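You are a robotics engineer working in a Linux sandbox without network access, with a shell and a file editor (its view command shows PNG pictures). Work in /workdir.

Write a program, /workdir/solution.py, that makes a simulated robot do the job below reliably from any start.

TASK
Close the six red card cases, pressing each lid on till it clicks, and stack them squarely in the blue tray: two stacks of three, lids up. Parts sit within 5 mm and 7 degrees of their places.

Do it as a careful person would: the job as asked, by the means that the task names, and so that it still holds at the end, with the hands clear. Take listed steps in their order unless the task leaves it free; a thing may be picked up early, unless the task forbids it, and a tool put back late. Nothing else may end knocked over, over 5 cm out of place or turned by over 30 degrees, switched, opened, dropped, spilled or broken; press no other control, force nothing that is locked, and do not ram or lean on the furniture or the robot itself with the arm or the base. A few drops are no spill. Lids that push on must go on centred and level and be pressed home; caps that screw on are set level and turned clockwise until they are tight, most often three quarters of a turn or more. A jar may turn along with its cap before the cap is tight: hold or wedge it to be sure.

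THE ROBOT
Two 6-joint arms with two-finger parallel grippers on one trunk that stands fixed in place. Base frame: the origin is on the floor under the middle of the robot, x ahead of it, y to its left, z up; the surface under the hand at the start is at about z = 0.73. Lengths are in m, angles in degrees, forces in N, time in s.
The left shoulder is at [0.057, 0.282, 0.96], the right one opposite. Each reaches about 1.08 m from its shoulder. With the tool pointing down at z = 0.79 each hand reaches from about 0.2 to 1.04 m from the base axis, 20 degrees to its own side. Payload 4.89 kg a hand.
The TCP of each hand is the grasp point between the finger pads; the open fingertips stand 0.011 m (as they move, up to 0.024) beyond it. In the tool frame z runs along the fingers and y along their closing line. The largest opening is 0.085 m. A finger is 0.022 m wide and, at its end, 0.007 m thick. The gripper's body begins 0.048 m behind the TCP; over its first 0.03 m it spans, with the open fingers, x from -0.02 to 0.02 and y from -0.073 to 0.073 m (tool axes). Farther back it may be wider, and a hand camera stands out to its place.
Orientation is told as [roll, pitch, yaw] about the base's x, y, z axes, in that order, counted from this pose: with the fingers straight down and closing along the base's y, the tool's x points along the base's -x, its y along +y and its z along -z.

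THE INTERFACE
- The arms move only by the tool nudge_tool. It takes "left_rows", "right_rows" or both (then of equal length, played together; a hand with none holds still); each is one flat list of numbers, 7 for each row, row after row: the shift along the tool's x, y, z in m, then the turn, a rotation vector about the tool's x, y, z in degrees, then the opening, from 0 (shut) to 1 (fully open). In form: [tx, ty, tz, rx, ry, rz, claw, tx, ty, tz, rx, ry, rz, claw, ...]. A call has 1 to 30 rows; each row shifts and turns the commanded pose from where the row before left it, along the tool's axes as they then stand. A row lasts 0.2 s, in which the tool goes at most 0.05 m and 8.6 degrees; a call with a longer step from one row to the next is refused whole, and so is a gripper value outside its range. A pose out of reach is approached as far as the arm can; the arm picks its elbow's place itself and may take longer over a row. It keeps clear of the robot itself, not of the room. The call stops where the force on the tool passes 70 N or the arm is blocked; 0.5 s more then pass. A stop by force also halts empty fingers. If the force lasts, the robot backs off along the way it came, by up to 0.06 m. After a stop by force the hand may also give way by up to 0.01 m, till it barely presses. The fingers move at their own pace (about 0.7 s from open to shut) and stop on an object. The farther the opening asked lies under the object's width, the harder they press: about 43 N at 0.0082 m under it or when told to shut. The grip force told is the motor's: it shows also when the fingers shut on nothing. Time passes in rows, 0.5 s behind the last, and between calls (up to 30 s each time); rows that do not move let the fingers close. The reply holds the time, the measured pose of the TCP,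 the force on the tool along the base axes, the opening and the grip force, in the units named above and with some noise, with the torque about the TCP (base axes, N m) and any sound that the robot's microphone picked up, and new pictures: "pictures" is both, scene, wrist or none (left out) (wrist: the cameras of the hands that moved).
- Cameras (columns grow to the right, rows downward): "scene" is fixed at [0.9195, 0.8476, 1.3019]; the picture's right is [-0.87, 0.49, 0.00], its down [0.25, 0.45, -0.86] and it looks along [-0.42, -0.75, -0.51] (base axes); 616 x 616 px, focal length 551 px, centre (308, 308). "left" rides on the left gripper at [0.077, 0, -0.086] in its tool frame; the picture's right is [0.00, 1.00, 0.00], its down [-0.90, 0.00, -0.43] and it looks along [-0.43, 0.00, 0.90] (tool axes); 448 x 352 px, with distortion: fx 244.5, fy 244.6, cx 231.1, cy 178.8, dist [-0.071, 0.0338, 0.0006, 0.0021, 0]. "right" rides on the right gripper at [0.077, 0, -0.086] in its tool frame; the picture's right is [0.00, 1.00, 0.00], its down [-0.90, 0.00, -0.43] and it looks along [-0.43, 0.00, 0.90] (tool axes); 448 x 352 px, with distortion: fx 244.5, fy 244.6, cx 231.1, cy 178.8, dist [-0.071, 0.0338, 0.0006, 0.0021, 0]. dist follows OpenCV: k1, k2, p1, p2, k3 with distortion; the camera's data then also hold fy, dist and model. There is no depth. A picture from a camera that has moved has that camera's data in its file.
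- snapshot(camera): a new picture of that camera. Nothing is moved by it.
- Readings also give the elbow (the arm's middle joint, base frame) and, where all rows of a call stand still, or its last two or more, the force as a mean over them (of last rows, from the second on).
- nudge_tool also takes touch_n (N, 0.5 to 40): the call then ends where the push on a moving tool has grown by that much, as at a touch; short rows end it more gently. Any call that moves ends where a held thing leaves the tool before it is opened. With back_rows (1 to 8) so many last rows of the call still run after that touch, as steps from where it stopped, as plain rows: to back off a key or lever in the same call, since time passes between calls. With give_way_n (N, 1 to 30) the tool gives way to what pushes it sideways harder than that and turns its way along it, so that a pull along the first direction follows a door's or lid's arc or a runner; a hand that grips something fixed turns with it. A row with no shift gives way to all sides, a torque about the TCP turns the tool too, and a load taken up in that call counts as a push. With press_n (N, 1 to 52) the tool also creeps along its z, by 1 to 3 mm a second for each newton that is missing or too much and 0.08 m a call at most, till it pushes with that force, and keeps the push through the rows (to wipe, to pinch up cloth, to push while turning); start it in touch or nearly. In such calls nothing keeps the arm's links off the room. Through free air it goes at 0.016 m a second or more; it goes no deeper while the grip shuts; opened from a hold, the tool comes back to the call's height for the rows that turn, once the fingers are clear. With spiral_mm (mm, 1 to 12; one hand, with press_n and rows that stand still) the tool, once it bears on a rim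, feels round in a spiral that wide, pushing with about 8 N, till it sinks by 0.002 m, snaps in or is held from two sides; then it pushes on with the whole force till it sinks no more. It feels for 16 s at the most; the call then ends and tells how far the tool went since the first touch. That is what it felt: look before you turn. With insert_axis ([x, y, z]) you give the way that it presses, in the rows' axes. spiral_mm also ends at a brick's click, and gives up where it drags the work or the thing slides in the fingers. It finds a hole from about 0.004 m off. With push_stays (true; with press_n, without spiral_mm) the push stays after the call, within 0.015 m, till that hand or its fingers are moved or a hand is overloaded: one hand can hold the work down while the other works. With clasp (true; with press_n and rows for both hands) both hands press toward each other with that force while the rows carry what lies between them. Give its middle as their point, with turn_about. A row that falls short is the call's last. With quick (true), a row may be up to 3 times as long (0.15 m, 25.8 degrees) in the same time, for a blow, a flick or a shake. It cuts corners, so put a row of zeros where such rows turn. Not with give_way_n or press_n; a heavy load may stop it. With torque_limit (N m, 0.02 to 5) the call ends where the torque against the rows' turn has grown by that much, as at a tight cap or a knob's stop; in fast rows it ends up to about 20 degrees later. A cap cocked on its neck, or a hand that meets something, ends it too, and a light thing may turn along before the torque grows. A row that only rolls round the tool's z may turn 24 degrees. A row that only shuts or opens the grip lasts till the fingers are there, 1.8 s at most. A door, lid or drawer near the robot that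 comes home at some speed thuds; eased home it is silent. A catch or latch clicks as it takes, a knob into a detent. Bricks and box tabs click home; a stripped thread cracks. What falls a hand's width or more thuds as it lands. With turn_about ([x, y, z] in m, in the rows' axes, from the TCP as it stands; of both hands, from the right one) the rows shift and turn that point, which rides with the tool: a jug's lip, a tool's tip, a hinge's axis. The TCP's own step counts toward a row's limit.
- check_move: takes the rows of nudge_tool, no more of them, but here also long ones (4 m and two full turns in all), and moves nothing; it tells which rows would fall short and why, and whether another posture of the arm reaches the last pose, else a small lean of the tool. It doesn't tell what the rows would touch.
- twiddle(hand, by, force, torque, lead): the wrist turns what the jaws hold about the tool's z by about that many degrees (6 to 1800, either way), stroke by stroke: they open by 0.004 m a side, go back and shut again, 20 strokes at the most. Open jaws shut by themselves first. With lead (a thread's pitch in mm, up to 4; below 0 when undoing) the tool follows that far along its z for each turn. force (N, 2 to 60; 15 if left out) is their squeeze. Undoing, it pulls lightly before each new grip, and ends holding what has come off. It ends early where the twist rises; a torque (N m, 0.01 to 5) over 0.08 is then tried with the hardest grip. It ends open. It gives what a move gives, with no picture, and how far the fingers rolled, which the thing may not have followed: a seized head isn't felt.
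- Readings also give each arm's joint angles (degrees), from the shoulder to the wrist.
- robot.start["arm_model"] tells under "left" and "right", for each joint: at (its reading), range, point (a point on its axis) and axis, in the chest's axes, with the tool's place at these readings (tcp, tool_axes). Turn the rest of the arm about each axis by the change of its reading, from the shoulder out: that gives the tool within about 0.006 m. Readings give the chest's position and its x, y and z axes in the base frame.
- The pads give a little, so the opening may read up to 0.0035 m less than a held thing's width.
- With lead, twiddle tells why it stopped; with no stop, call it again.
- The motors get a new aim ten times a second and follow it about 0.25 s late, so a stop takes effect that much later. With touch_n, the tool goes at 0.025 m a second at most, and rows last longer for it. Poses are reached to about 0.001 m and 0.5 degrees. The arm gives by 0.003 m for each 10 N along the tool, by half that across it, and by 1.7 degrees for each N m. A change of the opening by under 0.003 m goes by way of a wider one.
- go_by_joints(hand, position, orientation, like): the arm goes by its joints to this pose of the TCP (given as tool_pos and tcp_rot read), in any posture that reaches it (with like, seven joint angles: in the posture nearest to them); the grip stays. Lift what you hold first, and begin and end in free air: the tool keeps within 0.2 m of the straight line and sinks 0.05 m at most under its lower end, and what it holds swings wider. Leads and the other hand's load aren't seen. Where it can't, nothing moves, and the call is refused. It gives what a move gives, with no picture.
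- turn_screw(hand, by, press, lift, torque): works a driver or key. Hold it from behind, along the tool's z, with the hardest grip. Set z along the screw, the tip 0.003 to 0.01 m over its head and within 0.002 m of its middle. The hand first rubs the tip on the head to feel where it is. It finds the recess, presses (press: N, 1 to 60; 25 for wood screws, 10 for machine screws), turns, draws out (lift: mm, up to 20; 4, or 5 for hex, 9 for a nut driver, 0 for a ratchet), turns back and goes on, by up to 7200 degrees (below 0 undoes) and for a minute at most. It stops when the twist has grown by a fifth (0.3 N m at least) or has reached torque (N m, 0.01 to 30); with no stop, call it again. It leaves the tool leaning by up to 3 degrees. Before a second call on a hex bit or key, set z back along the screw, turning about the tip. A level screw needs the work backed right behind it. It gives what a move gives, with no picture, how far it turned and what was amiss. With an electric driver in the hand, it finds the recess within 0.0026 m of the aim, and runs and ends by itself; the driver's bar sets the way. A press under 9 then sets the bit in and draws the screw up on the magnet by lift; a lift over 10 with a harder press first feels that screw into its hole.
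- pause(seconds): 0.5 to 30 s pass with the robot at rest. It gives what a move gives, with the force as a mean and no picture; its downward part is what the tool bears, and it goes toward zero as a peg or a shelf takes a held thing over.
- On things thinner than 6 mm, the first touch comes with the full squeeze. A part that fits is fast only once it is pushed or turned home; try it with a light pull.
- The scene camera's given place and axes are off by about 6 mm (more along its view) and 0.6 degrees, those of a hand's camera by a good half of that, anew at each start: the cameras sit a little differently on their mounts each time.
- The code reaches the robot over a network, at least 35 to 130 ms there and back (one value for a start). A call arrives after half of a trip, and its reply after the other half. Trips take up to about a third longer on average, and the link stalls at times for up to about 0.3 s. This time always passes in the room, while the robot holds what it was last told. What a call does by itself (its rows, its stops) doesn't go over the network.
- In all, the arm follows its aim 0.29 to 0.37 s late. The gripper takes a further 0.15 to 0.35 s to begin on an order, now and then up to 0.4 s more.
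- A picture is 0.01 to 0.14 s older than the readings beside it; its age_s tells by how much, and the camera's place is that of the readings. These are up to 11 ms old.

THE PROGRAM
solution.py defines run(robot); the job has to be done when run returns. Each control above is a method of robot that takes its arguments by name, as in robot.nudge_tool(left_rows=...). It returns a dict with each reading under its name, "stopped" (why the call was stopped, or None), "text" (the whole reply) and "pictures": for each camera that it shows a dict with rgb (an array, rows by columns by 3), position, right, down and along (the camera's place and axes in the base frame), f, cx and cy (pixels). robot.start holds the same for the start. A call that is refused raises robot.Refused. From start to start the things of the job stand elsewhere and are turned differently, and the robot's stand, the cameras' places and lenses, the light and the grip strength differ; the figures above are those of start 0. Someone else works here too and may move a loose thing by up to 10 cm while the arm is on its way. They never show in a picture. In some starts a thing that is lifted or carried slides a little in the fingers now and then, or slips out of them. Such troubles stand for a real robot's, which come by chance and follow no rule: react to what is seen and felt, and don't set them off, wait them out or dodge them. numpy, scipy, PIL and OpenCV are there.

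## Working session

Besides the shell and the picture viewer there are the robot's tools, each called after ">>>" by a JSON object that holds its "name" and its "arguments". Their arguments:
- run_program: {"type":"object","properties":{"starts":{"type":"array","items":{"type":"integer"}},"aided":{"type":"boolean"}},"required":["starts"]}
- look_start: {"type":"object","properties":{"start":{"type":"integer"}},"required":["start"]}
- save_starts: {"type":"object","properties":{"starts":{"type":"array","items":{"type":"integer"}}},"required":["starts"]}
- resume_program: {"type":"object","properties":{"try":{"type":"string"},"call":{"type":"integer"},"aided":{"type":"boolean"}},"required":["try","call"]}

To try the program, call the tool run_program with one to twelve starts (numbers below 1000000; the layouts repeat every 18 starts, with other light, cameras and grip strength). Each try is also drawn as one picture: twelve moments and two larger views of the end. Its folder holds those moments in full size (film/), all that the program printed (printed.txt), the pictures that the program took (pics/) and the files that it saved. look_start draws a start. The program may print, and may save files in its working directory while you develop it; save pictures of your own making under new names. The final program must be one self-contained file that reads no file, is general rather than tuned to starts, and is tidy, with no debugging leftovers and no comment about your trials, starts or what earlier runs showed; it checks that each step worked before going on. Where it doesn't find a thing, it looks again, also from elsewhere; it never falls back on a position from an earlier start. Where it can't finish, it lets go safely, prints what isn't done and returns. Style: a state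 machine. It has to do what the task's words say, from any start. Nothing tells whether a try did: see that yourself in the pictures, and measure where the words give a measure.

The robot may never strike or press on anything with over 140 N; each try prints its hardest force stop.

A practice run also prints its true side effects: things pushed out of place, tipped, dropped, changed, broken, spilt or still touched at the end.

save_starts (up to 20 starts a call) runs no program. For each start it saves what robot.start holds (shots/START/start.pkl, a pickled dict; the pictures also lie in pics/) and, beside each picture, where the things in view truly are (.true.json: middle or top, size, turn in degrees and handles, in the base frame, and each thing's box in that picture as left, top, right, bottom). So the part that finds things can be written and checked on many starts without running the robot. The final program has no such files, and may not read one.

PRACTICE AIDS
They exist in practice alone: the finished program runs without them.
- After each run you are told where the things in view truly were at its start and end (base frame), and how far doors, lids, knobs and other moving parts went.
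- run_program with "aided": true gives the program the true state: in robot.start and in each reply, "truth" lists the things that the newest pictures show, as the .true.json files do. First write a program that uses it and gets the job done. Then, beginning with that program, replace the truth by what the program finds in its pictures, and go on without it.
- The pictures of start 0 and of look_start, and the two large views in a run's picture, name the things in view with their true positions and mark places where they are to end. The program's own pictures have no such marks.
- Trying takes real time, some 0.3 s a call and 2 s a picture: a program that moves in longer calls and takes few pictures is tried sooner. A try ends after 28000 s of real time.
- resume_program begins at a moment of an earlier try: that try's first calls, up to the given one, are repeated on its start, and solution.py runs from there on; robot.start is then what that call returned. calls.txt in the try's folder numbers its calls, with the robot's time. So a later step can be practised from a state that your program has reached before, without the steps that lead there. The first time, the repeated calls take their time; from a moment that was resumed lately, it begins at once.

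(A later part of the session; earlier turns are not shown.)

```bash
cd /workdir; cat src/f_plan.py
```

```text
# ---------------------------------------------------------------------------- planning

HOVER = 0.047                       # how far above its grasp a hand waits and looks
STANDING_BACK = 0.071               # from this far behind a thing's end, a held part lets that end be seen
MAX_DETOURS = 16
TURN_OVER = shift(z=HEIGHT) @ turn("y", 180)
# The way of a lid's leading corner onto its base: how far outside the base's corner, how high,
# and whether the lid is tilted.  The lid hooks the corner, draws it a little to square the base,
# comes level over the other walls and goes back to the middle.
HOOKING = ((0.0035, 0.027, True), (0.0035, 0.013, True), (-0.0022, 0.013, True),
           (-0.0052, 0.015, False), (0.0009, 0.014, False))


class State(Enum):
    FIND_BOARD = auto()
    SURVEY = auto()
    PLAN = auto()
    SLIDE = auto()
    PICK = auto()
    HAND_OVER = auto()
    CLOSE = auto()
    PRESS = auto()
    MOVE = auto()
    STACK = auto()
    RECOVER = auto()
    FINISH = auto()


def tip_depth(opening):
    """How far the fingertips stand beyond the TCP."""
    return 0.0235 - 0.0125 * (opening / MAX_OPENING) ** 3


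def both(*values):
    return [sign * value for value in values for sign in (-1, 1)]


def gripper_points(opening=MAX_OPENING, width=MAX_OPENING):
    """Points on the gripper and its camera, in the tool's frame, as it shuts from opening to width."""
    tip, inner = tip_depth(width), opening / 2
    return np.vstack([
        lattice((-0.011, 0, 0.011), both(inner, inner + 0.0063), np.linspace(tip - 0.036, tip, 5)),
        lattice((-0.0085, 0.0085), both(inner + 0.011, inner + 0.0153), np.linspace(tip - 0.0075, tip - 0.03, 4)),
        lattice((-0.014, 0.014), both(inner + 0.024), [-0.031]),
        lattice((-0.02, 0.02), np.linspace(-0.073, 0.073, 7), (-0.045, -0.07)),
        lattice((-0.042, 0.042), (-0.042, 0, 0.042), (-0.093, -0.13, -0.17)),
        lattice([0.062], (-0.016, 0.016), [-0.093]), lattice([0.091], (-0.016, 0.016), [-0.079]),
        lattice([0.101], (-0.016, 0.016), [-0.1])])


@dataclass(eq=False)
class Grasp:
    pose: np.ndarray        # of the tool, in the part's frame
    opening: float          # of the fingers on their way there
    width: float            # of what they close on
    cost: float

    def __post_init__(self):
        self.points = gripper_points(self.opening, self.width)

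    def behind(self, pose, distance):
        """The held part's pose moved along its length, away from the end that the camera is over."""
        return pose @ shift(-distance * np.sign(self.pose[0, 0]))


def make_grasp(spot, tilt, lowest, width, cost):
    """A grasp at this spot of a part, leaning by tilt, with the fingertips this far above its foot."""
    lean = math.radians(abs(tilt))
    height = lowest + tip_depth(width) * math.cos(lean) + 0.011 * math.sin(lean)
    return Grasp(spot @ shift(z=height) @ turn("y", tilt) @ DOWN, min(MAX_OPENING, width + 0.016), width, cost)


def span_grasps(heights, offsets, tilts):
    """Grasps across a part's width; the deep, upright and central ones hold best."""
    return [make_grasp(turn("z", end) @ shift(offset), tilt, lowest, 2 * HALF[1],
                       lowest / 0.003 + abs(tilt) / 15 + (tilt < -20) + abs(offset) / 0.02)
            for lowest, end, offset, tilt in itertools.product(heights, (0, 180), offsets, tilts)]


def wall_grasps():
    """Grasps on one wall of an open part."""
    return [make_grasp(turn("z", side) @ shift(HALF[side % 180 // 90] - 0.0028) @ turn("z", way), tilt, 0.007, 0.002,
                       10 + abs(tilt) / 15)
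            for side, way, tilt in itertools.product((0, 90, 180, 270), (-90, 90), (0, 25, 45))]


def sliding_grasps(way):
    """The open fingers astride a part's top edges, high enough to pass over the rail.

    One of them is to draw the part this way along its y; the hand may lean the same way."""
    return [make_grasp(turn("z", 90 + 90 * way) @ shift(0, MAX_OPENING / 2, lowest) @ turn("x", lean)
                       @ shift(0, -MAX_OPENING / 2) @ turn("z", end) @ shift(-0.0045 * np.sign(tilt)),
                       tilt, 0, MAX_OPENING, lean / 3 + 3 * abs(tilt))
            for end, tilt, (lean, lowest) in itertools.product(
                (0, 180), (0, -28, 28), ((0, 0.0182), (4, 0.0173), (8, 0.0165)))]


OFFSETS, TILTS = (0, -0.02, 0.02, -0.038, 0.038), (0, -15, 15, -28, 28, 42)
LEVEL_GRASPS = span_grasps((0.004, 0.007), [0], [0])
GIVING_GRASPS = span_grasps([0.003], [0.038], (42, 32))
STACKING_GRASPS = span_grasps((0.005, 0.0118), OFFSETS[:3], TILTS[:5])
MOVING_GRASPS = span_grasps((0.0055, 0.0125), OFFSETS, TILTS)
PRESSING_GRASPS = [make_grasp(turn("z", end), tilt, HEIGHT, 0, abs(tilt) / 5)
                   for end, tilt in itertools.product((0, 90, 180, 270), TILTS)]
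WALL_GRASPS = wall_grasps()
SLIDING_GRASPS = {way: sliding_grasps(way) for way in (-1, 1)}


def drawn(part, grasp, distance):
    """The tool's pose once a finger has drawn the part this far along its y."""
    gap = MAX_OPENING / 2 - HALF[1] + (0.0032 if part.kind is BASE else 0.0005)
    return part.pose @ shift(y=distance + math.copysign(gap, distance)) @ grasp.pose


@dataclass
class Errand:
    """Which arm takes which part how, and the state that deals with the part then."""
    cost: float
    arm: Arm
    part: Thing
    grasp: Grasp
    then: State
    goal: object = None


def cheapest(options):
    return min(options, key=lambda option: option[0], default=None)


def effort(arm, start, goal):
    """About how many seconds a move takes."""
    first, last = arm.joints(start), arm.joints(goal)
    swing = 0.0 if first is None else np.abs(last - first).max()
    return swing / 90 + apart(start, goal) / 0.2 + max(0.0, 40 - last[2]) / 15


def view_pose(arm, target, distance, heading, least_lean=0):
    """A tool pose whose camera has the target in the free upper half of its picture."""
    outward = np.asarray(target[:2]) - arm.root[:2]
    axis = np.array([outward[1], -outward[0], 0]) / np.linalg.norm(outward)
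    for lean in range(least_lean, 56, 6):
        pose = (shift(*target) @ spin(math.radians(lean) * axis) @ turn("z", heading) @ shift(z=distance)
                @ DOWN @ turn("y", 11) @ shift(-0.077, 0, 0.086))
        if arm.reaches(pose, 4, 25):
            return pose
    return None


class Planner:
    """Chooses what to do next from what the arms can reach and the fingers have room for."""

    def __init__(self, robot, world):
        self.robot, self.world = robot, world
        self.failures = []          # errands that went wrong cost more the next time
        self.detours = Counter()    # errands that only made room, for each stage of the job
        self.chance = np.random.default_rng(0)

    def fits(self, arm, tool, grasp, but, elbow=15):
        return (all(arm.reaches(pose, 5, elbow) for pose in (tool, raised(tool, HOVER + 0.02)))
                and not self.world.blocked(apply(tool, grasp.points), 0.0015, but).any())

    def exposure(self, grasp, place):
        """What it costs that a load is held near the board's edge while its place is looked at."""
        return 60 * max(0.0, 0.05 + self.world.overhang(grasp.behind(place, STANDING_BACK + HALF[0])[:3, 3]))

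    def pickups(self, part, grasps, but=None):
        """The ways to take a part: (cost, arm, grasp, tool pose).  One that lies on others goes first."""
        if self.world.covered(part, but):
            return
        urgency = 0 if part.lies_flat else 25
        for arm, grasp in itertools.product(self.robot.arms, grasps):
            tool = part.pose @ grasp.pose
            if self.fits(arm, tool, grasp, but or part):
                failed = sum(1 + 3 * (errand.arm is arm) + 3 * (errand.grasp is grasp)
                             for errand in self.failures if apart(errand.part.pose, part.pose) < 0.02)
                yield grasp.cost + effort(arm, arm.aim, tool) / 2 + failed - urgency, arm, grasp, tool

    def is_seat(self, base):
        """Whether a base lies firmly enough to have a lid pressed on."""
        return base.lies_flat and self.world.overhang(base.corners()).max() < 0.014

    def seats(self, arm, grasp, start):
        """The bases that this arm can put its lid on: (cost, base, the lid's turn on it)."""
        for base, end in itertools.product(filter(self.is_seat, self.world.of(BASE)), (0, 180)):
            place = base.pose @ flat_pose(0, 0, LID_ON, end)
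            if self.fits(arm, place @ grasp.pose, grasp, base, elbow=25) and not self.world.covered(base):
                yield (effort(arm, start, place @ grasp.pose) + self.exposure(grasp, place)
                       - 6 * arm.side * base.pose[1, 3]), base, end

    def hookings(self, arm, grasp, base, end):
        """For each corner of the base, the tool's way to hook the lid on; the freest and nearest first."""
        seat = base.pose @ turn("z", end)
        nearest = np.where(apply(inverse(seat), arm.root)[:2] < 0, -1, 1)
        ways = []
        for signs in nearest * [(1, 1), (-1, -1), (-1, 1), (1, -1)]:
            tilt = turn("y", 5.5 * signs[0]) @ turn("x", -8.6 * signs[1])
            ways.append([seat @ shift(*signs * (HALF + outside), height) @ (tilt if tilted else np.eye(4))
                         @ shift(*-signs * HALF) @ grasp.pose for outside, height, tilted in HOOKING])
        return sorted(filter(arm.follows, ways), key=lambda way: any(
            self.world.blocked(apply(tool, grasp.points), 0.001, base).any() for tool in way))

    def pockets(self, arm, grasp, start, but=None):
        """The pockets that this arm can put its case in: (cost, pocket, the case's turn in it)."""
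        heights = [len(stack) for stack in self.world.stacks]
        for pocket, end in itertools.product((0, 1), (0, 180)):
            place = self.world.place(pocket, heights[pocket]) @ turn("z", end)
            if (heights[pocket] == min(heights) < STACK_HEIGHT and self.fits(arm, place @ grasp.pose, grasp, but)
                    and not self.world.covered(Thing(CASE, raised(place, -CASE_HEIGHT)), but)):
                yield effort(arm, start, place @ grasp.pose) + self.exposure(grasp, place), pocket, end

    def landings(self, arm, grasp, start, spots, but=None):
        """Those of the spots where this arm can set its part down: (cost, the part's pose)."""
        for spot, end in itertools.product(spots, (0, 180)):
            pose = spot @ turn("z", end)
            if self.fits(arm, pose @ grasp.pose, grasp, but):
                yield effort(arm, start, pose @ grasp.pose), pose

    def refuge(self, arm, grasp, origin, tried):
        """Where to leave a load: on a free spot nearby, where it came from, or else across another part."""
        free = sorted(self.world.free_spots(), key=lambda spot: apart(spot, arm.aim))
        for spots in (free + [origin] * Thing(LID, origin).lies_flat, self.world.perches()):
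            spots = [spot for spot in spots if all(apart(spot, other) > 0.08 for other in tried)]
            if landing := cheapest(itertools.islice(self.landings(arm, grasp, arm.aim, spots), 30)):
                return landing[1]
        return None

    def meeting(self, giver, grasp):
        """Where an upturned lid can change hands: (cost, the giver's pose, the taker's grasp)."""
        taker, options = self.robot.other(giver), []
        middle = self.world.board[:2, 3]
        for back, rise, heading, roll, taking in itertools.product(
                (0.04, 0.1, 0.13, 0.16, 0.2), (0, 0.015), range(-45, 46, 15), (55, 65, 75), LEVEL_GRASPS):
            giving = (flat_pose(middle[0] - back, middle[1] + 0.02 * giver.side, 0.9 + rise, heading - 90 * giver.side)
                      @ turn("y", -roll) @ DOWN)
            tool = giving @ inverse(grasp.pose) @ TURN_OVER @ taking.pose
            stops = [(arm, stop) for arm, pose in ((giver, giving), (taker, tool))
                     for stop in (raised(pose, -0.012), pose @ shift(z=-0.09))]
            if all(arm.reaches(pose, 13, 25) for arm, pose in stops):
                strain = max(abs(arm.joints(pose)[4] - 90) for arm, pose in stops) + max(tilt_of(giving), tilt_of(tool))
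                options.append((strain / 10 + back * 20 + rise * 60 + (tool[2, 0] < 0) + taking.cost, giving, taking))
        return cheapest(options)

    def closing_errands(self):
        for lid in self.world.of(LID):
            base = self.world.base_under(lid)
            for cost, arm, grasp, tool in self.pickups(lid, PRESSING_GRASPS if base else LEVEL_GRASPS):
                if base:
                    yield Errand(cost, arm, lid, grasp, State.PRESS, base)
                    continue
                with self.world.lacking(lid):
                    seat = cheapest(self.seats(arm, grasp, tool))
                if seat:
                    yield Errand(cost + seat[0], arm, lid, grasp, State.CLOSE)
        for lid in self.world.of(UPTURNED):
            for cost, arm, grasp, _ in self.pickups(lid, GIVING_GRASPS):
                taker = self.robot.other(arm)
                if any(self.seats(taker, LEVEL_GRASPS[0], taker.aim)) or any(
                        self.landings(taker, LEVEL_GRASPS[0], taker.aim, self.world.free_spots(lid), lid)):
                    yield Errand(cost - 20, arm, lid, grasp, State.HAND_OVER)

    def stacking_errands(self):
        for case in self.world.of(CASE):
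            for cost, arm, grasp, tool in self.pickups(case, STACKING_GRASPS):
                if pocket := cheapest(self.pockets(arm, grasp, tool, case)):
                    yield Errand(cost + pocket[0], arm, case, grasp, State.STACK)

    def served(self, part, pose):
        """How many arms could do this part's next step if it lay at this pose."""
        if part.kind is BASE and not self.is_seat(Thing(BASE, pose)):
            return 0
        grasps = GIVING_GRASPS if part.kind is UPTURNED else LEVEL_GRASPS
        return sum(any(self.fits(arm, pose @ grasp.pose, grasp, part, elbow=30) for grasp in grasps)
                   for arm in self.robot.arms)

    def sliding_errands(self, waiting):
        """Draws a part that the fingers have no room for a little way to where they have."""
        for part in waiting:
            if not part.lies_flat or self.served(part, part.pose):
                continue
            stuck = not any(self.pickups(part, MOVING_GRASPS))
            body = lattice(np.linspace(-HALF[0], HALF[0], 9), both(HALF[1]), [0.005])
            for way, grasps in SLIDING_GRASPS.items():
                goals = {distance: Thing(part.kind, part.pose @ shift(y=distance)) for distance in itertools.takewhile(
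                    lambda distance: not self.world.blocked(apply(part.pose, body + [0, distance, 0]), 0.003, part).any(),
                    way * np.arange(0.003, 0.03, 0.0015))}
                good = [distance for distance, goal in goals.items() if self.served(part, goal.pose)]
                if stuck and not good:
                    good = [distance for distance, goal in goals.items() if any(self.pickups(goal, MOVING_GRASPS, part))]
                for cost, arm, grasp, _ in self.pickups(part, grasps if good else []):
                    distance = good[min(len(good) // 2, 5)]
                    if self.fits(arm, drawn(part, grasp, distance), grasp, part):
                        yield Errand(cost - 30, arm, part, grasp, State.SLIDE, distance)

    def spots(self, part, away):
        """Some free spots at least this far from the part, with how many arms could serve it there."""
        spots = [spot for spot in self.world.free_spots(part) if apart(spot, part.pose) > away]
        return [(self.served(part, spots[index]), spots[index]) for index in self.chance.permutation(len(spots))[:150]]

    def carrying_errands(self, part, goals, cost):
        """For each arm, the best way to bring the part to one of the goals."""
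        grasps = MOVING_GRASPS + (WALL_GRASPS if part.kind in (BASE, UPTURNED) else [])
        pickups = sorted(self.pickups(part, grasps if goals else []), key=lambda pickup: pickup[0])
        for arm in self.robot.arms:
            for taking, _, grasp, tool in [pickup for pickup in pickups if pickup[1] is arm][:6]:
                if landing := cheapest(self.landings(arm, grasp, tool, goals[:40], part)):
                    yield Errand(cost + taking + landing[0], arm, part, grasp, State.MOVE, landing[1])
                    break

    def moving_errands(self, waiting):
        """Brings a waiting part to where more arms can serve it."""
        for part in waiting:
            now = self.served(part, part.pose) if part.lies_flat else 0
            spots = self.spots(part, 0.03) if now < 2 else []
            for arms in range(now + 1, 3):
                yield from self.carrying_errands(part, [spot for count, spot in spots if count == arms], 30 * now - 10 * arms)

    def clearing_errands(self, waiting, direct):
        """Takes a part out of the way, best one without which something could be done."""
        for part in self.world.parts:
            others = [other for other in waiting if other is not part]
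            with self.world.lacking(part):
                helps = any(itertools.chain(direct(), self.sliding_errands(others), self.moving_errands(others)))
            crowding = min((apart(part.pose, other.pose) for other in others), default=1)
            goals = [spot for count, spot in self.spots(part, 0.12)
                     if count == 1 and all(apart(spot, other.pose) > 0.13 for other in others)]
            goals = goals or [spot for _, spot in self.spots(part, 0.05)]
            yield from self.carrying_errands(part, goals, 150 - 60 * helps + 50 * crowding + self.chance.uniform(0, 10))

    def next_errand(self):
        """All cases are closed before the first is stacked, unless one of them cannot be closed."""
        pairs = self.world.of(BASE) and self.world.of(LID, UPTURNED)
        for waiting, direct, progress in (
                (pairs and self.world.of(BASE, LID, UPTURNED), self.closing_errands, self.world.closed),
                (self.world.of(CASE), self.stacking_errands, len(self.world.stacked))):
            errands = list(direct())
            if waiting and self.detours[direct, progress] < MAX_DETOURS:
                errands += self.sliding_errands(waiting)
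                for bearable, more in ((20, self.moving_errands(waiting)), (90, self.clearing_errands(waiting, direct))):
                    if all(errand.cost > bearable for errand in errands):
                        errands += more
            if errand := min(errands, key=lambda errand: errand.cost, default=None):
                self.detours[direct, progress] += errand.then in (State.SLIDE, State.MOVE)
                return errand
        return None
```

```bash
cd /workdir; sed -n 1,300p src/g_job.py
```

```text
# ----------------------------------------------------------------------------- the job

MAX_STEPS, MAX_TROUBLES = 400, 20
MAX_SURVEYS = 3                     # in a row, while something is missing
TOUCH = 3.0                         # N
# How far along the board the left and the right hand look, how far across it, from what
# distance, with what heading and with what lean.
SURVEY_LOOKS = (((0.42, 0.08), -0.05, 0.40, 0, 30), ((0.25, 0.25), -0.05, 0.40, 0, 30),
                ((0.08, 0.42), -0.05, 0.40, 0, 30), ((0.05, 0.27), -0.02, 0.29, 80, 0),
                ((0.27, 0.05), -0.02, 0.29, 80, 0), ((0.40, 0.16), -0.02, 0.29, -80, 0),
                ((0.16, 0.40), -0.02, 0.29, -80, 0))


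class Trouble(Exception):
    """Something is not as it was expected to be."""


@dataclass
class Load:
    """A part in a hand.  The grasp's pose follows what the hand's camera sees."""
    part: Thing
    grasp: Grasp
    taken: Grasp            # as it was when the fingers shut
    origin: np.ndarray      # where the part was then


class Job:
    """The state machine: each state is a method that does one step and returns the next state."""

    def __init__(self, link):
        self.link = link
        self.robot = Robot(link)
        self.world = self.planner = self.errand = None
        self.loads = {}
        self.doubts = []        # poses that a close look did not bear out
        self.calibrated = False
        self.troubles = 0
        self.placings = 0       # how often a case was set down in the tray
        self.misses = 0         # surveys in a row whose parts did not add up
        self.idle = 0           # plans in a row that found nothing to do

    def run(self):
        state = State.FIND_BOARD
        for _ in range(MAX_STEPS):
            if state is State.FINISH or self.troubles > MAX_TROUBLES:
                break
            try:
                state = getattr(self, state.name.lower())()
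            except (Trouble, self.link.Refused) as trouble:
                print(f"{state.name}: {trouble}")
                self.troubles += 1
                state = State.RECOVER
        self.finish()

    # ------------------------------------------------------------------------ moving

    def play(self, paths, **options):
        """Plays paths that should run freely.  Returns whether they ended at a touch."""
        if any(path is None for path in paths.values()):
            raise Trouble("out of reach")
        finished = self.robot.play(paths, **options)
        for arm, load in list(self.loads.items()):
            if arm.opening < load.grasp.width - 0.012 or self.robot.lost(arm):
                self.world.fallen.append(self.loads.pop(arm).part)
                raise Trouble(f"the {load.part.kind.name} slipped out of the {arm.name} hand")
            load.part.pose = arm.pose @ inverse(load.grasp.pose)
        if not finished and not self.robot.touched():
            raise Trouble(self.robot.reply["stopped"])
        return not finished

    def go(self, arm, *stops, **options):
        return self.play({arm: arm.route(*stops)}, **options)

    def feel(self, arm, *stops, touch=TOUCH):
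        """Moves slowly through the stops.  Returns whether the hand met something on the way."""
        return self.play({arm: arm.route(*stops, step=0.0017)}, touch_n=touch)

    def settle(self, arm, goal):
        """Goes to a pose nearby, and makes up for what the move misses it by."""
        for _ in range(3):
            self.go(arm, goal)
            if np.linalg.norm(difference(arm.pose, goal)[:3]) < 0.0009:
                break

    def grip(self, arm, opening):
        arm.claw = opening / MAX_OPENING
        self.play({arm: [arm.aim]}, rest=0)

    def way(self, arm, goal):
        """The lowest path to the goal on which the hand and its load clear everything."""
        points = gripper_points()
        if arm in self.loads:
            load = self.loads[arm]
            body = lattice(np.linspace(-HALF[0], HALF[0], 6), np.linspace(-HALF[1], HALF[1], 4), (0, HEIGHT))
            points = np.vstack([load.grasp.points, apply(inverse(load.grasp.pose), body)])
        for level in min(arm.aim[2, 3], goal[2, 3]) + np.arange(0, 0.25, 0.015):
            first, last = (raised(pose, level - pose[2, 3]) if level > pose[2, 3] else pose for pose in (arm.aim, goal))
            legs = ([] if first is arm.aim else arm.line(arm.aim, first), arm.line(first, last),
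                    [] if last is goal else arm.line(last, goal))
            if None not in legs and not self.world.blocked(
                    np.array([apply(pose, points) for pose in legs[1]]), 0.011).any():
                return legs[0] + legs[0][-1:] + legs[1] + legs[1][-1:] * bool(legs[2]) + legs[2]
        return None

    def travel(self, arm, goal, **options):
        self.play({arm: self.way(arm, goal)}, **options)

    def park(self, *arms):
        paths = {}
        for arm in arms:
            rest = flat_pose(0.45, 0.42 * arm.side, 1.0, 0) @ DOWN
            if np.linalg.norm(arm.aim[:3, 3] - rest[:3, 3]) > 0.02:
                paths[arm] = arm.route(rest) if self.world is None else self.way(arm, rest)
        if paths:
            self.play(paths, rest=0)

    # ----------------------------------------------------------------------- looking

    def look(self, arm):
        return Picture(self.link.snapshot(camera=arm.name)["pictures"][arm.name], arm)

    def look_with_both(self, poses):
        poses = {arm: pose for arm, pose in zip(self.robot.arms, poses) if pose is not None}
        if poses:
            self.play({arm: arm.route(pose) if self.world is None else self.way(arm, pose)
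                       for arm, pose in poses.items()}, rest=2)
        return [self.look(arm) for arm in poses]

    def confirm(self, thing, pictures, doubt=(0.0008, 0.0003, 0, 0, 0, 0.007)):
        """Checks from close by that a thing is where it was, and refines its pose.

        A survey follows a failed check; if that finds the thing at the same place, it is believed."""
        pictures = [picture.without([part for part in self.world.parts if part is not thing]) for picture in pictures]
        for level, yaw, reaches in ((0.002, 1, (0.005, 0.003)), (0.005, 2, (0.011, 0.006, 0.003))):
            seen = Thing(thing.kind, thing.pose)
            fit([seen], pictures, [on_the_level(level, yaw)], reaches)
            if not belied(seen, pictures):
                thing.pose = corrected(thing.pose, seen.pose, np.array(doubt))
                return
        if not any(apart(thing.pose, pose) < 0.004 for pose in self.doubts):
            self.doubts.append(thing.pose)
            raise Trouble(f"the {thing.kind.name} is not where it was")

    def look_in_hand(self, arm, picture):
        """Updates where the load sits in the hand."""
        load = self.loads[arm]
        seen = find_in_hand(load.part, picture, self.world.parts + self.world.stacked)
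        if seen is not None:
            # A part that was taken level is where it should be lengthwise, and only slides down.
            lengthwise = 0 if tilt_of(load.origin) < 1.5 else 0.0007
            doubt = np.array([lengthwise, 0, 0.0009, 0, 0.015, 0])
            load.part.pose = corrected(load.part.pose @ PADS, seen.pose @ PADS, doubt) @ inverse(PADS)
            load.grasp = replace(load.grasp, pose=inverse(load.part.pose) @ arm.pose)
        slide = difference(load.grasp.pose, load.taken.pose)
        if seen is None or np.any(np.abs(slide[[0, 2, 4]]) > [0.008, 0.0055, 0.1]):
            raise Trouble(f"the {load.part.kind.name} is no longer held as it was taken")

    def sight(self, arm, place, under, half):
        """Looks at the load, and past it at both ends of the thing under its place."""
        load, pictures = self.loads[arm], []
        higher = [case for case in self.world.stacked if case.pose[2, 3] > under.pose[2, 3] + 0.002]
        for distance in (STANDING_BACK + half, 0.09 - half):
            pose = load.grasp.behind(raised(place, HOVER), distance)
            if self.world.overhang(pose[:3, 3]) < 0.02 and (path := self.way(arm, pose @ load.grasp.pose)):
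                self.play({arm: path}, rest=2)
                picture = self.look(arm)
                self.look_in_hand(arm, picture)
                pictures.append(picture.without([load.part, *higher]))
        self.confirm(under, pictures)

    def look_around(self):
        """Pictures of the whole board, from other places each time that something was amiss."""
        board, pictures = self.world.board, []
        angle = 2.4 * (self.troubles + self.idle // 2)
        along, across = 0.02 * min(1.5 + self.misses, 5) * np.array([math.sin(angle), (math.cos(angle) - 1) / 2])
        for alongs, aside, distance, heading, lean in SURVEY_LOOKS:
            pictures += self.look_with_both([
                view_pose(arm, apply(board, [along - arm.side * out, across + aside, 0.01]),
                          distance, yaw_of(board) + 90 + heading, lean)
                for arm, out in zip(self.robot.arms, alongs)])
        return pictures

    def find_fixtures(self, pictures):
        """Fits the tray and the rail, and looks for them afresh if they were moved."""
        world = self.world
        before = world.tray.pose
        pictures = [picture.without(world.stacked) for picture in pictures]
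        for thing in (world.tray, world.rail):
            fit([thing], pictures, [on_the_level(0.01, 3)], (0.012, 0.006))
            if match(thing, pictures, 0.004) < 0.6 and (found := find_one(pictures, thing.kind, world.board[:2, 3])):
                thing.pose = found.pose @ turn("z", 180 * (found.pose[:3, 0] @ thing.pose[:3, 0] < 0))
        if not self.calibrated:
            fit([world.tray, world.rail], pictures, [on_the_level(0.01, 3)] * 2, (0.006, 0.003), self.robot.arms)
        world.follow(world.tray, before)

    def check_stacks(self, pictures):
        """Takes the cases of a stack for loose ones, from the top down to the first that shows."""
        for stack, other in itertools.permutations(self.world.stacks):
            views = [picture.without(other) for picture in pictures]
            while stack:
                top = Thing(STACKED, stack[-1].pose)
                fit([top], views, [on_the_level(0.004, 3)], (0.008, 0.004, 0.003))
                if match(top, views) > GOOD_MATCH:
                    stack[-1] = top
                    break
                self.world.parts.append(Thing(CASE, stack.pop().pose))

    def find_clear_parts(self, pictures):
        """The parts that lie by themselves, the plainest first.  At first this also calibrates the cameras."""
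        fixtures = [self.world.tray, self.world.rail]
        parts = find_rectangles(pictures, LID, self.world.board[:2, 3], 2 * CASES, 0.45)
        arms = () if self.calibrated else self.robot.arms
        for reaches in ((0.012, 0.006, 0.003), (0.004, 0.003)):
            things = fixtures * (not self.calibrated) + parts
            spreads = [on_the_level(0.01, 6) if self.world.overhang(thing.pose[:3, 3]) < -0.012 or thing in fixtures
                       else spread(0.01, 0.006, 4, 6) for thing in things]
            fit(things, pictures, spreads, reaches, arms)
            for part in parts:
                part.kind = classify(part, pictures)
        for thing in fixtures:
            thing.pose = flat_pose(*thing.pose[:2, 3], BOARD_Z, yaw_of(thing.pose))
        for part in parts:
            lay(part, pictures, self.world)
            part.kind = classify(part, pictures)
        matches, clear = {part: match(part, pictures) for part in parts}, []
        for part in sorted(parts, key=matches.get, reverse=True):
            if matches[part] > GOOD_MATCH and not any(part.overlaps(other) for other in clear):
                clear.append(part)
        return clear

    def find_parts(self, pictures):
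        """The loose parts.  Where they lie on each other, the lowest are looked for where they were."""
        world = self.world
        expected = 2 * CASES - world.closed - len(world.stacked)
        clear = self.find_clear_parts(pictures)
        if len(clear) >= expected:
            return clear[:expected]
        parts = [Thing(old.kind, old.pose) for old in world.parts
                 if old.lies_flat or not self.misses and not any(map(old.lies_on, world.parts))]
        refit(parts, pictures)
        parts = [part for part in parts if is_red(part, pictures)]
        parts += [part for part in clear if not any(map(part.overlaps, parts))]
        while len(parts) < expected and (part := find_topmost(pictures, world, parts, clear + world.parts + world.fallen)):
            parts.append(part)
        refit(parts, pictures)
        covered = [part for part in parts if any(other.lies_on(part) for other in parts)]
        for part in parts:
            if part not in covered:
                part.kind = classify(part, pictures)
        for part in covered:
            bases = sum(other.kind is BASE for other in parts) - (CASES - world.closed)
            if len(parts) == expected and bases == (1 if part.kind is BASE else -1):
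                part.kind = LID if part.kind is BASE else BASE      # the count tells what does not show
        return parts

    def mark_cases(self, parts):
        """A closed case looks like a lid: each of them is taken for the one that was nearest before.

        Returns the lids and cases that were not seen again."""
        known, seen = ([part for part in group if part.kind in (LID, CASE)]
                       for group in (self.world.parts + self.world.fallen, parts))
        distances = np.reshape([np.linalg.norm(old.pose[:3, 3] - new.pose[:3, 3]) for old in known for new in seen],
                               (len(known), len(seen)))
        olds, news = linear_sum_assignment(np.sqrt(distances))
        for old, new in zip(olds, news):
            seen[new].kind = known[old].kind
        if self.world.closed == CASES:
            for part in seen:
                part.kind = CASE
        return [old for index, old in enumerate(known) if index not in olds]

    # ------------------------------------------------------------------------ states

    def find_board(self):
        for x, y in ((0.76, 0.0), (0.6, 0.0), (0.9, 0.0), (0.7, 0.2), (0.7, -0.2)):
            pictures = self.look_with_both([view_pose(arm, (x, y + 0.2 * arm.side, BOARD_Z), 0.48, 0)
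                                            for arm in self.robot.arms])
            tray = find_one(pictures, TRAY, (x, y))
            rail = tray and find_one(pictures, RAIL, tray.pose[:2, 3])
            if rail:
                self.world = World(tray, rail)
                self.planner = Planner(self.robot, self.world)
                return State.SURVEY
        print("The board with the tray is nowhere to be seen.")
        return State.FINISH

    def survey(self):
        world, pictures = self.world, self.look_around()
        self.find_fixtures(pictures)
        self.check_stacks(pictures)
        parts = self.find_parts([picture.without(world.stacked) for picture in pictures])
        unseen = self.mark_cases(parts)
        bases, lids, upturned, cases = (sum(part.kind is kind for part in parts) for kind in (BASE, LID, UPTURNED, CASE))
        complete = bases == lids + upturned == CASES - world.closed and cases + len(world.stacked) == world.closed
        self.misses = 0 if complete else self.misses + 1
        believed = complete or self.misses >= MAX_SURVEYS
        if believed:
            world.parts, world.fallen, self.calibrated = parts, [] if complete else unseen, True
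            world.centre_bases()
```

```bash
cd /workdir; sed -n 300,600p src/g_job.py; cat dev/s5.py; ls runs dev
```

```text
            world.centre_bases()
        world.sort_stacks()
        if not believed:
            raise Trouble("the parts that show do not add up to six cases")
        return State.PLAN

    def plan(self):
        self.errand = self.planner.next_errand()
        if self.errand is None:
            self.idle += 1
            return State.FINISH if self.done or self.idle > MAX_SURVEYS else State.SURVEY
        self.idle = 0
        return self.errand.then if self.errand.then in (State.SLIDE, State.PRESS) else State.PICK

    @property
    def done(self):
        """Whether a survey after the last errand has shown both stacks complete."""
        return self.idle > 1 and len(self.world.stacked) == CASES

    def hover(self, arm, part, grasp):
        """Brings the hand over a part, checks that it is still there and sets the fingers for it."""
        self.park(self.robot.other(arm))
        arm.claw = 1.0
        self.travel(arm, raised(part.pose @ grasp.pose, HOVER), rest=2)
        self.confirm(part, [self.look(arm)])
        if grasp.opening < MAX_OPENING:
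            self.grip(arm, grasp.opening)

    def straddle(self, arm, part, grasp):
        """Brings the open fingers down beside a part."""
        for aside in (0, 0.0018, -0.0018):
            tool = grasp.pose @ shift(y=aside)
            self.settle(arm, part.pose @ raised(tool, 0.028))
            if not self.feel(arm, part.pose @ tool) or (inverse(part.pose) @ arm.pose)[2, 3] < tool[2, 3] + 0.002:
                return
        raise Trouble("a finger comes down on something")

    def slide(self):
        arm, part, grasp, distance = self.errand.arm, self.errand.part, self.errand.grasp, self.errand.goal
        self.hover(arm, part, grasp)
        self.straddle(arm, part, grasp)
        if self.feel(arm, drawn(part, grasp, distance), touch=8):
            raise Trouble(f"the {part.kind.name} does not slide")
        part.pose = part.pose @ shift(y=distance)
        self.go(arm, raised(part.pose @ grasp.pose, 0.004), raised(part.pose @ grasp.pose, HOVER), rest=2)
        self.confirm(part, [self.look(arm)])
        return State.PLAN

    def pick(self):
        arm, part, grasp = self.errand.arm, self.errand.part, self.errand.grasp
        self.hover(arm, part, grasp)
        self.straddle(arm, part, grasp)
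        self.take(arm, part, grasp)
        self.world.parts.remove(part)
        self.go(arm, raised(arm.aim, HOVER), rest=0)
        return self.errand.then

    def take(self, arm, part, grasp):
        """Shuts the fingers, which bring the part's middle between them."""
        self.grip(arm, 0.0)
        if not grasp.width - (0.009 if part.kind is BASE else 0.0035) < arm.opening < grasp.width + 0.004:
            raise Trouble(f"the fingers did not close on the {part.kind.name}")
        sunk = difference(arm.pose, part.pose @ grasp.pose)
        grasp = replace(grasp, pose=grasp.pose @ shift(sunk[0], 0, sunk[2]) @ spin([0, sunk[4], 0]))
        self.loads[arm] = Load(part, grasp, grasp, part.pose)

    def release(self, arm):
        load = self.loads.pop(arm)
        self.grip(arm, load.grasp.opening)
        return load.part

    def let_go(self, arm, pose):
        """Leaves the load, which has come to rest at this pose, and lifts the hand off it."""
        part = self.loads[arm].part
        part.pose = pose
        self.world.parts.append(part)
        self.release(arm)
        self.go(arm, raised(arm.aim, HOVER), rest=0)
        return part

    def hand_over(self):
        giver, taker = self.errand.arm, self.robot.other(self.errand.arm)
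        meeting = self.planner.meeting(giver, self.loads[giver].grasp)
        if meeting is None:
            raise Trouble("the hands cannot meet")
        _, giving, grasp = meeting
        self.travel(giver, giving)
        lid = Thing(LID, self.loads[giver].part.pose @ TURN_OVER)
        taker.claw = 1.0
        self.travel(taker, lid.pose @ grasp.pose @ shift(z=-0.09))
        self.go(taker, lid.pose @ grasp.pose @ shift(z=-HOVER), rest=2)
        pictures = [self.look(taker).without(self.world.parts)]
        fit([lid], pictures, [np.array([0.01, 0.002, 0.005, 0.01, 0.08, 0.01])], (0.016, 0.008, 0.004, 0.002))
        if match(lid, pictures, 0.0015) < 0.4:
            raise Trouble("the lid is not where the other hand should hold it")
        self.straddle(taker, lid, grasp)
        self.take(taker, lid, grasp)
        self.release(giver)
        self.go(giver, giver.aim @ shift(z=-0.08), rest=0)
        self.park(giver)
        if any(self.planner.seats(taker, self.loads[taker].grasp, taker.aim)):
            return State.CLOSE
        self.errand.goal = None
        return State.MOVE

    def close(self):
        (arm, load), = self.loads.items()
        seat = cheapest(self.planner.seats(arm, load.grasp, arm.aim))
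        if seat is None:
            raise Trouble("no base is within reach")
        _, base, end = seat
        clicks = self.robot.clicks
        for attempt in range(4):
            self.sight(arm, base.pose @ turn("z", end), base, HALF[0])
            ways = self.planner.hookings(arm, load.grasp, base, end)
            if not ways:
                raise Trouble("the base is out of reach")
            above, *way = ways[attempt % len(ways)]
            tool = base.pose @ flat_pose(0, 0, LID_ON, end) @ load.grasp.pose
            self.go(arm, raised(above, 0.01))
            self.settle(arm, above)
            if not any(self.feel(arm, pose, touch=4.5) for pose in way):
                self.feel(arm, raised(tool, -0.003))
            if arm.pose[2, 3] < tool[2, 3] + 0.005:
                return self.push_home(arm, base, clicks)
            self.go(arm, raised(arm.aim, 0.02), rest=0)
        raise Trouble("the lid does not go on")

    def push_home(self, arm, base, clicks):
        """Pushes the lid down till it clicks.  One that does not is left to the fingertips."""
        start = arm.aim
        for depth in (0.0055, 0.0075):
            if self.robot.clicks == clicks:
                self.play({arm: arm.route(raised(start, -depth), step=0.0015)}, rest=3)
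        self.go(arm, arm.pose, rest=0)
        lid = self.let_go(arm, raised(base.pose, LID_ON + 0.002))
        if self.robot.clicks > clicks:
            self.world.join(lid, base)
        return State.PLAN

    def press(self):
        """Presses on a lid that has sunk onto its base, till it clicks or is felt to be home."""
        arm, lid, grasp, base = self.errand.arm, self.errand.part, self.errand.grasp, self.errand.goal
        self.hover(arm, lid, grasp)
        self.grip(arm, 0.0)
        home = flat_pose(*lid.pose[:2, 3], base.pose[2, 3] + LID_ON, yaw_of(lid.pose))
        clicks, gaps = self.robot.clicks, []
        for along in (0, -0.035, 0.035):
            if self.robot.clicks == clicks:
                tool = home @ shift(along) @ grasp.pose
                self.go(arm, raised(tool, 0.022))
                self.feel(arm, raised(tool, -0.014), touch=22)
                gaps.append(arm.pose[2, 3] - tool[2, 3])
                self.go(arm, raised(tool, 0.03), rest=0)
        if min(gaps) < -0.008:
            raise Trouble("there is no lid on the base")
        if self.robot.clicks > clicks or max(gaps) < 0.002:
            base.pose = raised(home, -LID_ON)
            self.world.join(lid, base)
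        else:
            lid.pose = raised(home, 0.008)
        return State.PLAN

    def lower(self, arm, tool, slack, touch=TOUCH):
        """Lowers the load till it touches.  Returns whether that is at most slack above this pose."""
        if path := self.way(arm, raised(tool, 0.036 + slack)):
            self.play({arm: path})
            self.settle(arm, raised(tool, 0.01 + slack))
            if self.feel(arm, raised(tool, -0.007), touch=touch) and arm.pose[2, 3] < tool[2, 3] + slack:
                return True
            self.go(arm, raised(tool, 0.036 + slack), rest=0)
        return False

    def put_down(self, arm, goal=None):
        """Sets the load down at the goal, or else wherever there is room.

        The push is enough to level a part that has swung between the pads."""
        load, tried = self.loads[arm], []
        while len(tried) < 5:
            if goal is None or tried:
                goal = self.planner.refuge(arm, load.taken, load.origin, tried)
            if goal is None:
                break
            if self.lower(arm, goal @ load.taken.pose, 0.016, touch=8):
                self.let_go(arm, goal)
                return
            tried.append(goal)
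        self.feel(arm, raised(arm.aim, TABLE_Z - load.part.pose[2, 3]))
        self.world.fallen.append(self.release(arm))
        raise Trouble("there was no free spot to set the part down")

    def move(self):
        arm, = self.loads
        self.put_down(arm, self.errand.goal)
        return State.PLAN

    def stack(self):
        (arm, load), = self.loads.items()
        choice = cheapest(self.planner.pockets(arm, load.grasp, arm.aim))
        if choice is None:
            raise Trouble("no pocket is within reach")
        _, pocket, end = choice
        world, stack = self.world, self.world.stacks[pocket]
        under, half = (stack[-1], HALF[0]) if stack else (world.tray, TRAY.half[1])
        for along in (0, 0) if stack else (0, 0, 0.0015, -0.0015, 0.003, -0.003):
            before = under.pose
            self.sight(arm, world.place(pocket, len(stack)) @ turn("z", end), under, half)
            world.follow(under, before)
            place = world.place(pocket, len(stack)) @ turn("z", end)
            tool = place @ shift(along) @ load.grasp.pose @ shift(*-arm.drift)
            if self.lower(arm, tool, 0.004):
                self.square(arm, tool)
                self.let_go(arm, place)
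                world.sort_stacks()
                self.check_top(arm, pocket, tool)
                return State.PLAN
        raise Trouble("the case does not come to rest at its place")

    def square(self, arm, tool):
        """Sets a load that has come down beside its place down again."""
        for _ in range(3):
            if apart(arm.pose, tool) > 0.0011:
                down = raised(tool, arm.pose[2, 3] - tool[2, 3])
                self.feel(arm, raised(arm.aim, 0.002), raised(down, 0.002), raised(down, -0.004))

    def check_top(self, arm, pocket, tool):
        """Measures, in one picture, how the case that was just stacked sits.  One that is off is stacked anew."""
        world, stack = self.world, self.world.stacks[pocket]
        view = view_pose(arm, apply(stack[-1].pose, [0, 0, CASE_HEIGHT]), 0.22, yaw_of(arm.aim) + 180)
        if view is not None:
            self.travel(arm, view, rest=2)
        picture, before, doubt = self.look(arm), world.tray.pose, (0.0001, 0.0001, 0, 0, 0, 0.003)
        self.confirm(world.tray, [picture.without(world.stacked)], doubt)
        world.follow(world.tray, before)
        self.confirm(stack[-1], [picture], doubt)
        place = world.place(pocket, len(stack) - 1)
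        arm.drift += np.clip(0.5 * (stack[-1].pose - place)[:2, 3] @ tool[:2, :3], -0.0015, 0.0015)
        self.placings += 1
        if not stack[-1].sits_at(place, 0.0025 if self.placings < 2 * CASES else SLACK):
            world.parts.append(Thing(CASE, stack.pop().pose))

    def recover(self):
        """Frees and empties the hands, so that everything can be looked at afresh."""
        if self.errand is not None:
            self.planner.failures.append(self.errand)
            self.errand = None
        self.empty_hands()
        return State.FIND_BOARD if self.world is None else State.SURVEY

    def empty_hands(self):
        for arm in self.robot.arms:
            if arm not in self.loads:
                if arm.claw < 1:
                    self.grip(arm, min(MAX_OPENING, arm.opening + 0.016))
                if arm.aim[2, 3] < 0.93 and (path := arm.route(arm.aim @ shift(z=-0.05))):
                    self.play({arm: path}, rest=0)
                arm.claw = 1.0
        for arm in list(self.loads):
            self.park(self.robot.other(arm))
            self.put_down(arm)

    def finish(self):
        try:
            self.empty_hands()
            self.park(*self.robot.arms)
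        except (Trouble, self.link.Refused) as trouble:
            print(f"FINISH: {trouble}")
        if self.world is None:
            print("Not done: no case is closed or stacked.")
        elif self.done:
            print("Done: six closed cases stand in the tray, in two stacks of three.")
        else:
            print(f"Not done: {CASES - len(self.world.stacked)} cases are not stacked, "
                  f"and {CASES - self.world.closed} of them are not closed.")


def run(robot):
    Job(robot).run()
# pile benchmark: every recorded survey with a deficit; modes: r = recorded state, t = true state with the top parts as fallen.  MODES PAT... [--call N pics...]
import sys
args=sys.argv[1:]; call=None; picks=[]
if '--call' in args: k=args.index('--call'); call=int(args[k+1]); picks=args[k+2:]; args=args[:k]
exec(open('/workdir/dev/s3.py').read().split("if __name__")[0])
def true_state(C,c,job):
    T=[t for t in C.truth(c) if t['name'].startswith('red')]; w=job.world; rng=np.random.default_rng(c['pics'][0][0]); parts=[]; fallen=[]; closed=0
    lids=[t for t in T if 'lid' in t['name']]; bases=[t for t in T if 'base' in t['name']]; items=[]
    for b in bases:
        l=[l for l in lids if np.linalg.norm(np.array(l['centre'])-b['centre'])<.0045]
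        if l: lids.remove(l[0]); items.append((CASE,b))
        else: items.append((BASE,b))
    for l in lids:
        if any(apart(shift(*l['centre']),s.pose)<.006 and abs(l['centre'][2]-.014-s.pose[2,3])<.004 for s in w.stacked): continue
        items.append((UPTURNED if l['tilt']>90 else LID,l))
    for kind,t in items:
        P=flat_pose(*t['centre'][:2],t['centre'][2]-.011,t['yaw'])
        if any(apart(P,s.pose)<.006 and abs(P[2,3]-s.pose[2,3])<.005 for s in w.stacked): continue
        if kind in(BASE,CASE) and t['tilt']>90: return False
        if t['centre'][2]>.7555: fallen.append(Thing(kind,flat_pose(*(P[:2,3]+rng.normal(0,.015,2)),.8,t['yaw']+rng.normal(0,8))))
        else:
            old=[p for p in w.parts if apart(p.pose,P)<.004 and abs(wrap(t['tilt'],180))>1 and abs(tilt_of(p.pose)-abs(wrap(t['tilt'],180)))<3]
            parts.append(Thing(kind,old[0].pose if old else P@flat_pose(*rng.normal(0,.002,2),0,rng.normal(0,1))))
    w.parts,w.fallen=parts,fallen; w.closed=sum(p.kind is CASE for p in parts+fallen)+len(w.stacked)
    return bool(fallen) and len(parts+fallen)+w.closed+len(w.stacked)==12
n=bad_n=0
for C in sum([all_checks(p) for p in args[1:]],[]):
    for c in C.all:
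        if c['what']!='find_fixtures' or not c['calibrated'] or call and c['pics'][0][0]!=call: continue
        for mode in args[0]:
            job,pics=job_at(C,c)
            if mode=='t' and not true_state(C,c,job): continue
            if mode=='r' and not call and not judge(C,c,job)[1]: continue
            t0=time.time(); seen=[]; mc=job.mark_cases; job.mark_cases=lambda parts:(seen.extend(parts),mc(parts))[1]
            try: job.survey(); r='ok'
            except Trouble: r='MISS'; job.world.parts=seen
            bad,odd=judge(C,c,job); n+=1
            if bad or r!='ok' or call:
                bad_n+=1; print(C.run,c['pics'][0][0],mode,r,''.join(sorted(p.kind.name[0] for p in job.world.parts)),[len(s) for s in job.world.stacks],f'{time.time()-t0:.0f}s',odd or '',bad,flush=True)
            if picks: save([draw(pics[int(k)],job.world.parts) for k in picks],2)
print(bad_n,'of',n)
dev:
b2.py
b3.py
b4.py
b5.py
base0.py
base1.py
bench.py
build.sh
c1.py
c2.py
c3.py
c4.py
c5.py
c6.py
c7.py
c9.py
chk.py
collect.py
d1.py
d2.py
d3.py
d4.py
d5.py
d6.py
d7.py
dbg.py
drop.py
e1.py
e2.py
e3.py
e4.py
ed.py
fake.py
grip_geo.py
h1.py
kin.py
lay.py
layouts.pkl
lib.py
logs.sh
m1.py
m2.py
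mont.py
mont2.py
mont3.py
p1.py
p2.py
p3.py
p4.py
p5.py
p6.py
p7.py
p8.py
perch.py
r1.py
r2.py
r3.py
rec.py
rp.py
s1.py
s2.py
s3.py
s4.py
s5.py
seg.py
seq.sh
sh.sh
tr.py
v.py
v1.py
v10.py
v2.py
v3.py
v4.py
v5.py
v6.py
v7.py
v8.py
v9.py
x1.py

runs:
002_start4
003_start13
004_start13
005_start13
006_start13
007_start18
007_start19
007_start20
007_start21
007_start22
007_start23
007_start24
007_start26
008_start36
008_start37
008_start40
008_start49
009_start1
010_start54
010_start55
010_start64
010_start67
011_start55
011_start67
012_start72
012_start73
012_start74
012_start75
012_start76
012_start79
013_start72
014_start72
015_start77
015_start78
015_start80
015_start83
015_start87
015_start88
016_start100
016_start102
016_start103
016_start104
016_start107
016_start99
017_start113
017_start114
017_start116
017_start119
017_start123
017_start124
018_start109
018_start110
018_start114
018_start119
018_start123
018_start124
```

```bash
cd /workdir; cat dev/build.sh; cat dev/s3.py; cat dev/drop.py dev/perch.py dev/rec.py; export OMP_NUM_THREADS=1; sh dev/build.sh rec; (python dev/s5.py t '016_*' > /tmp/b_t16.txt 2>&1; python dev/s5.py r '016_*' '018_*' > /tmp/b_r.txt 2>&1) & (python dev/s5.py t '018_*' > /tmp/b_t18.txt 2>&1; python dev/s3.py '017_*' > /tmp/b_s3.txt 2>&1) & sleep 1; echo started
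```

```text
cd /workdir; cat src/*.py > solution.py; for f in $2 $3; do cat dev/$f.py >> solution.py; done; if [ "$1" = rec ]; then cat dev/rec.py >> solution.py; fi; python3 -m py_compile solution.py; rm -rf __pycache__; wc -l solution.py
# survey benchmark with the present code on recorded surveys (state as the run had it); PAT [first call of the survey, to draw: picture indices]
exec(open('/workdir/dev/lib.py').read())
import time
np.set_printoptions(precision=1,suppress=True,linewidth=200,floatmode='fixed',sign=' ')
def job_at(C,c):
    job=Job.__new__(Job); job.robot=type('R',(),dict(arms=list(C.arms.values())))
    w=job.world=World(*[TH(x) for x in c['fixtures']]); w.parts=[TH(x) for x in c['parts']]; w.fallen=[TH(x) for x in c.get('fallen',[])]
    w.stacks=tuple([TH(x) for x in k] for k in c.get('stacks',([],[]))); w.closed=c.get('closed',0); job.calibrated=c['calibrated']; job.misses=job.troubles=job.idle=0
    pics=C.pics(c); job.look_around=lambda:pics
    return job,pics
def judge(C,c,job):
    T=[t for t in C.truth(c) if t['name'].startswith('red')]; out=[]; used=set()
    for p in job.world.parts+job.world.stacked:
        name='base' if p.kind is BASE else 'lid'; cc=apply(p.pose,[0,0,.011 if p.kind in(BASE,LID,UPTURNED) else .014])
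        t=min([t for t in T if name in t['name']],key=lambda t:np.linalg.norm(cc-t['centre'])); e=(cc-t['centre'])*1000
        tilt=abs(wrap(t['tilt'],180)); flip=(t['tilt']>90)!=(p.kind is UPTURNED)
        if np.abs(e).max()>4.5 or flip or abs(tilt_of(p.pose)-tilt)>3.5 or abs(wrap(yaw_of(p.pose)-t['yaw'],180))>3:
            out.append(f"\n     {p.kind.name} at {cc*1000} e {e} yaw {wrap(yaw_of(p.pose)-t['yaw'],180):.0f} tilt {tilt_of(p.pose):.0f}/{t['tilt']}")
    odd=[(t['name'][9:],[int(v*1000) for v in t['centre']],t['tilt']) for t in T if 9<t['tilt']<171 or t['centre'][2]>.7575 and apart(shift(*t['centre']),job.world.tray.pose)>.07]
    return ''.join(out),odd
if __name__=='__main__':
    for C in all_checks(sys.argv[1]):
        for c in C.all:
            if c['what']!='find_fixtures' or len(sys.argv)>2 and c['pics'][0][0]!=int(sys.argv[2]): continue
            job,pics=job_at(C,c); t0=time.time(); seen=[]; mc=job.mark_cases
            job.mark_cases=lambda parts:(seen.extend(parts),mc(parts))[1]
            try: job.survey(); r='ok'
            except Trouble: r='MISS'; job.world.parts=seen
            bad,odd=judge(C,c,job)
            print(C.run,c['pics'][0][0],r,''.join(sorted(p.kind.name[0] for p in job.world.parts)),[len(s) for s in job.world.stacks],f'{time.time()-t0:.0f}s',odd or '',bad,flush=True)
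            if len(sys.argv)>3: save([draw(pics[int(k)],job.world.parts) for k in sys.argv[3:]],2)


class Job(Job):
    """Practice only: lets go of some loads on the way, mostly over other things."""
    drops = 0
    def play(self, paths, **options):
        if not hasattr(self, 'luck'):
            self.luck = np.random.default_rng(int(1e4 * sum(abs(v) for v in self.link.start['left_force'] + self.link.start['right_force'] + self.link.start['left_tool_pos'])))
        if len(paths) == 1 and len(self.loads) == 1 and 'touch_n' not in options and self.errand is not None:
            (arm, path), = paths.items()
            stage = self.world.closed == CASES
            if arm in self.loads and path and len(path) >= 4 and apart(path[0], path[-1]) > 0.05 and self.drops < (5 if stage else 3):
                load = self.loads[arm]; w = self.world
                over = [i for i, pose in enumerate(path) if tilt_of(pose @ inverse(load.grasp.pose)) < 20 and any(
                    np.mean(t.top_at(Thing(LID, pose @ inverse(load.grasp.pose)).face()) > TABLE_Z) > 0.2 for t in w.parts + w.stacked + [w.tray])]
                if over and self.luck.random() < 0.3:
                    self.drops += 1
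                    super().play({arm: path[:self.luck.choice(over) + 1]})
                    print('practice drop', load.part.kind.name, np.round(load.part.pose[:3, 3], 3))
                    arm.claw = 1.0; self.robot.play({arm: [arm.aim]}, rest=3)
                    arm.claw = 0.0; self.robot.play({arm: [raised(arm.aim, 0.03)]}, rest=5)
                    self.world.fallen.append(self.loads.pop(arm).part)
                    raise Trouble('dropped')
        return super().play(paths, **options)


class Job(Job):
    """Practice only: some loads must be left across another part."""
    perched = 0
    def sight(self, arm, *args):
        if not hasattr(self, 'chance'):
            self.chance = np.random.default_rng(int(1e4 * sum(abs(v) for v in self.link.start['right_force'] + self.link.start['left_tool_pos'])))
        super().sight(arm, *args)
        if self.perched < 4 and self.chance.random() < 0.3 and len(self.world.parts) > 2:
            self.perched += 1; self.crowded = True
            self.loads[arm].origin = raised(self.loads[arm].origin, 0.1)
            raise Trouble('practice perch')
    def put_down(self, arm, goal=None):
        if getattr(self, 'crowded', False):
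            self.world.free_spots = lambda but=None: []
        try:
            super().put_down(arm, goal)
        finally:
            self.crowded = False; self.world.__dict__.pop('free_spots', None)


import pickle as _pickle, traceback as _tb, time as _time
class _Rec:
    def __init__(s, r): s.r=r; s.start=r.start; s.Refused=r.Refused; s.log=[]; s.t0=_time.time()
    def __getattr__(s, name):
        def call(**kw):
            if len(s.log)>1000 or _time.time()-s.t0>2700: raise RuntimeError('practice limit')
            try: rep=getattr(s.r,name)(**kw)
            except s.r.Refused as e:
                s.log.append((name,kw,str(e))); raise
            keep=dict(rep); keep['pictures']={c:dict(p,rgb=cv2.imencode('.png',p['rgb'])[1]) for c,p in (rep.get('pictures') or {}).items()}
            s.log.append((name,kw,keep)); return rep
        return call
def run(robot):
    rec=_Rec(robot)
    try: Job(rec).run()
    except Exception: print(_tb.format_exc()[-900:])
    finally: _pickle.dump(dict(start=robot.start,log=rec.log),open('rec.pkl','wb'))
1831 solution.py
started
```

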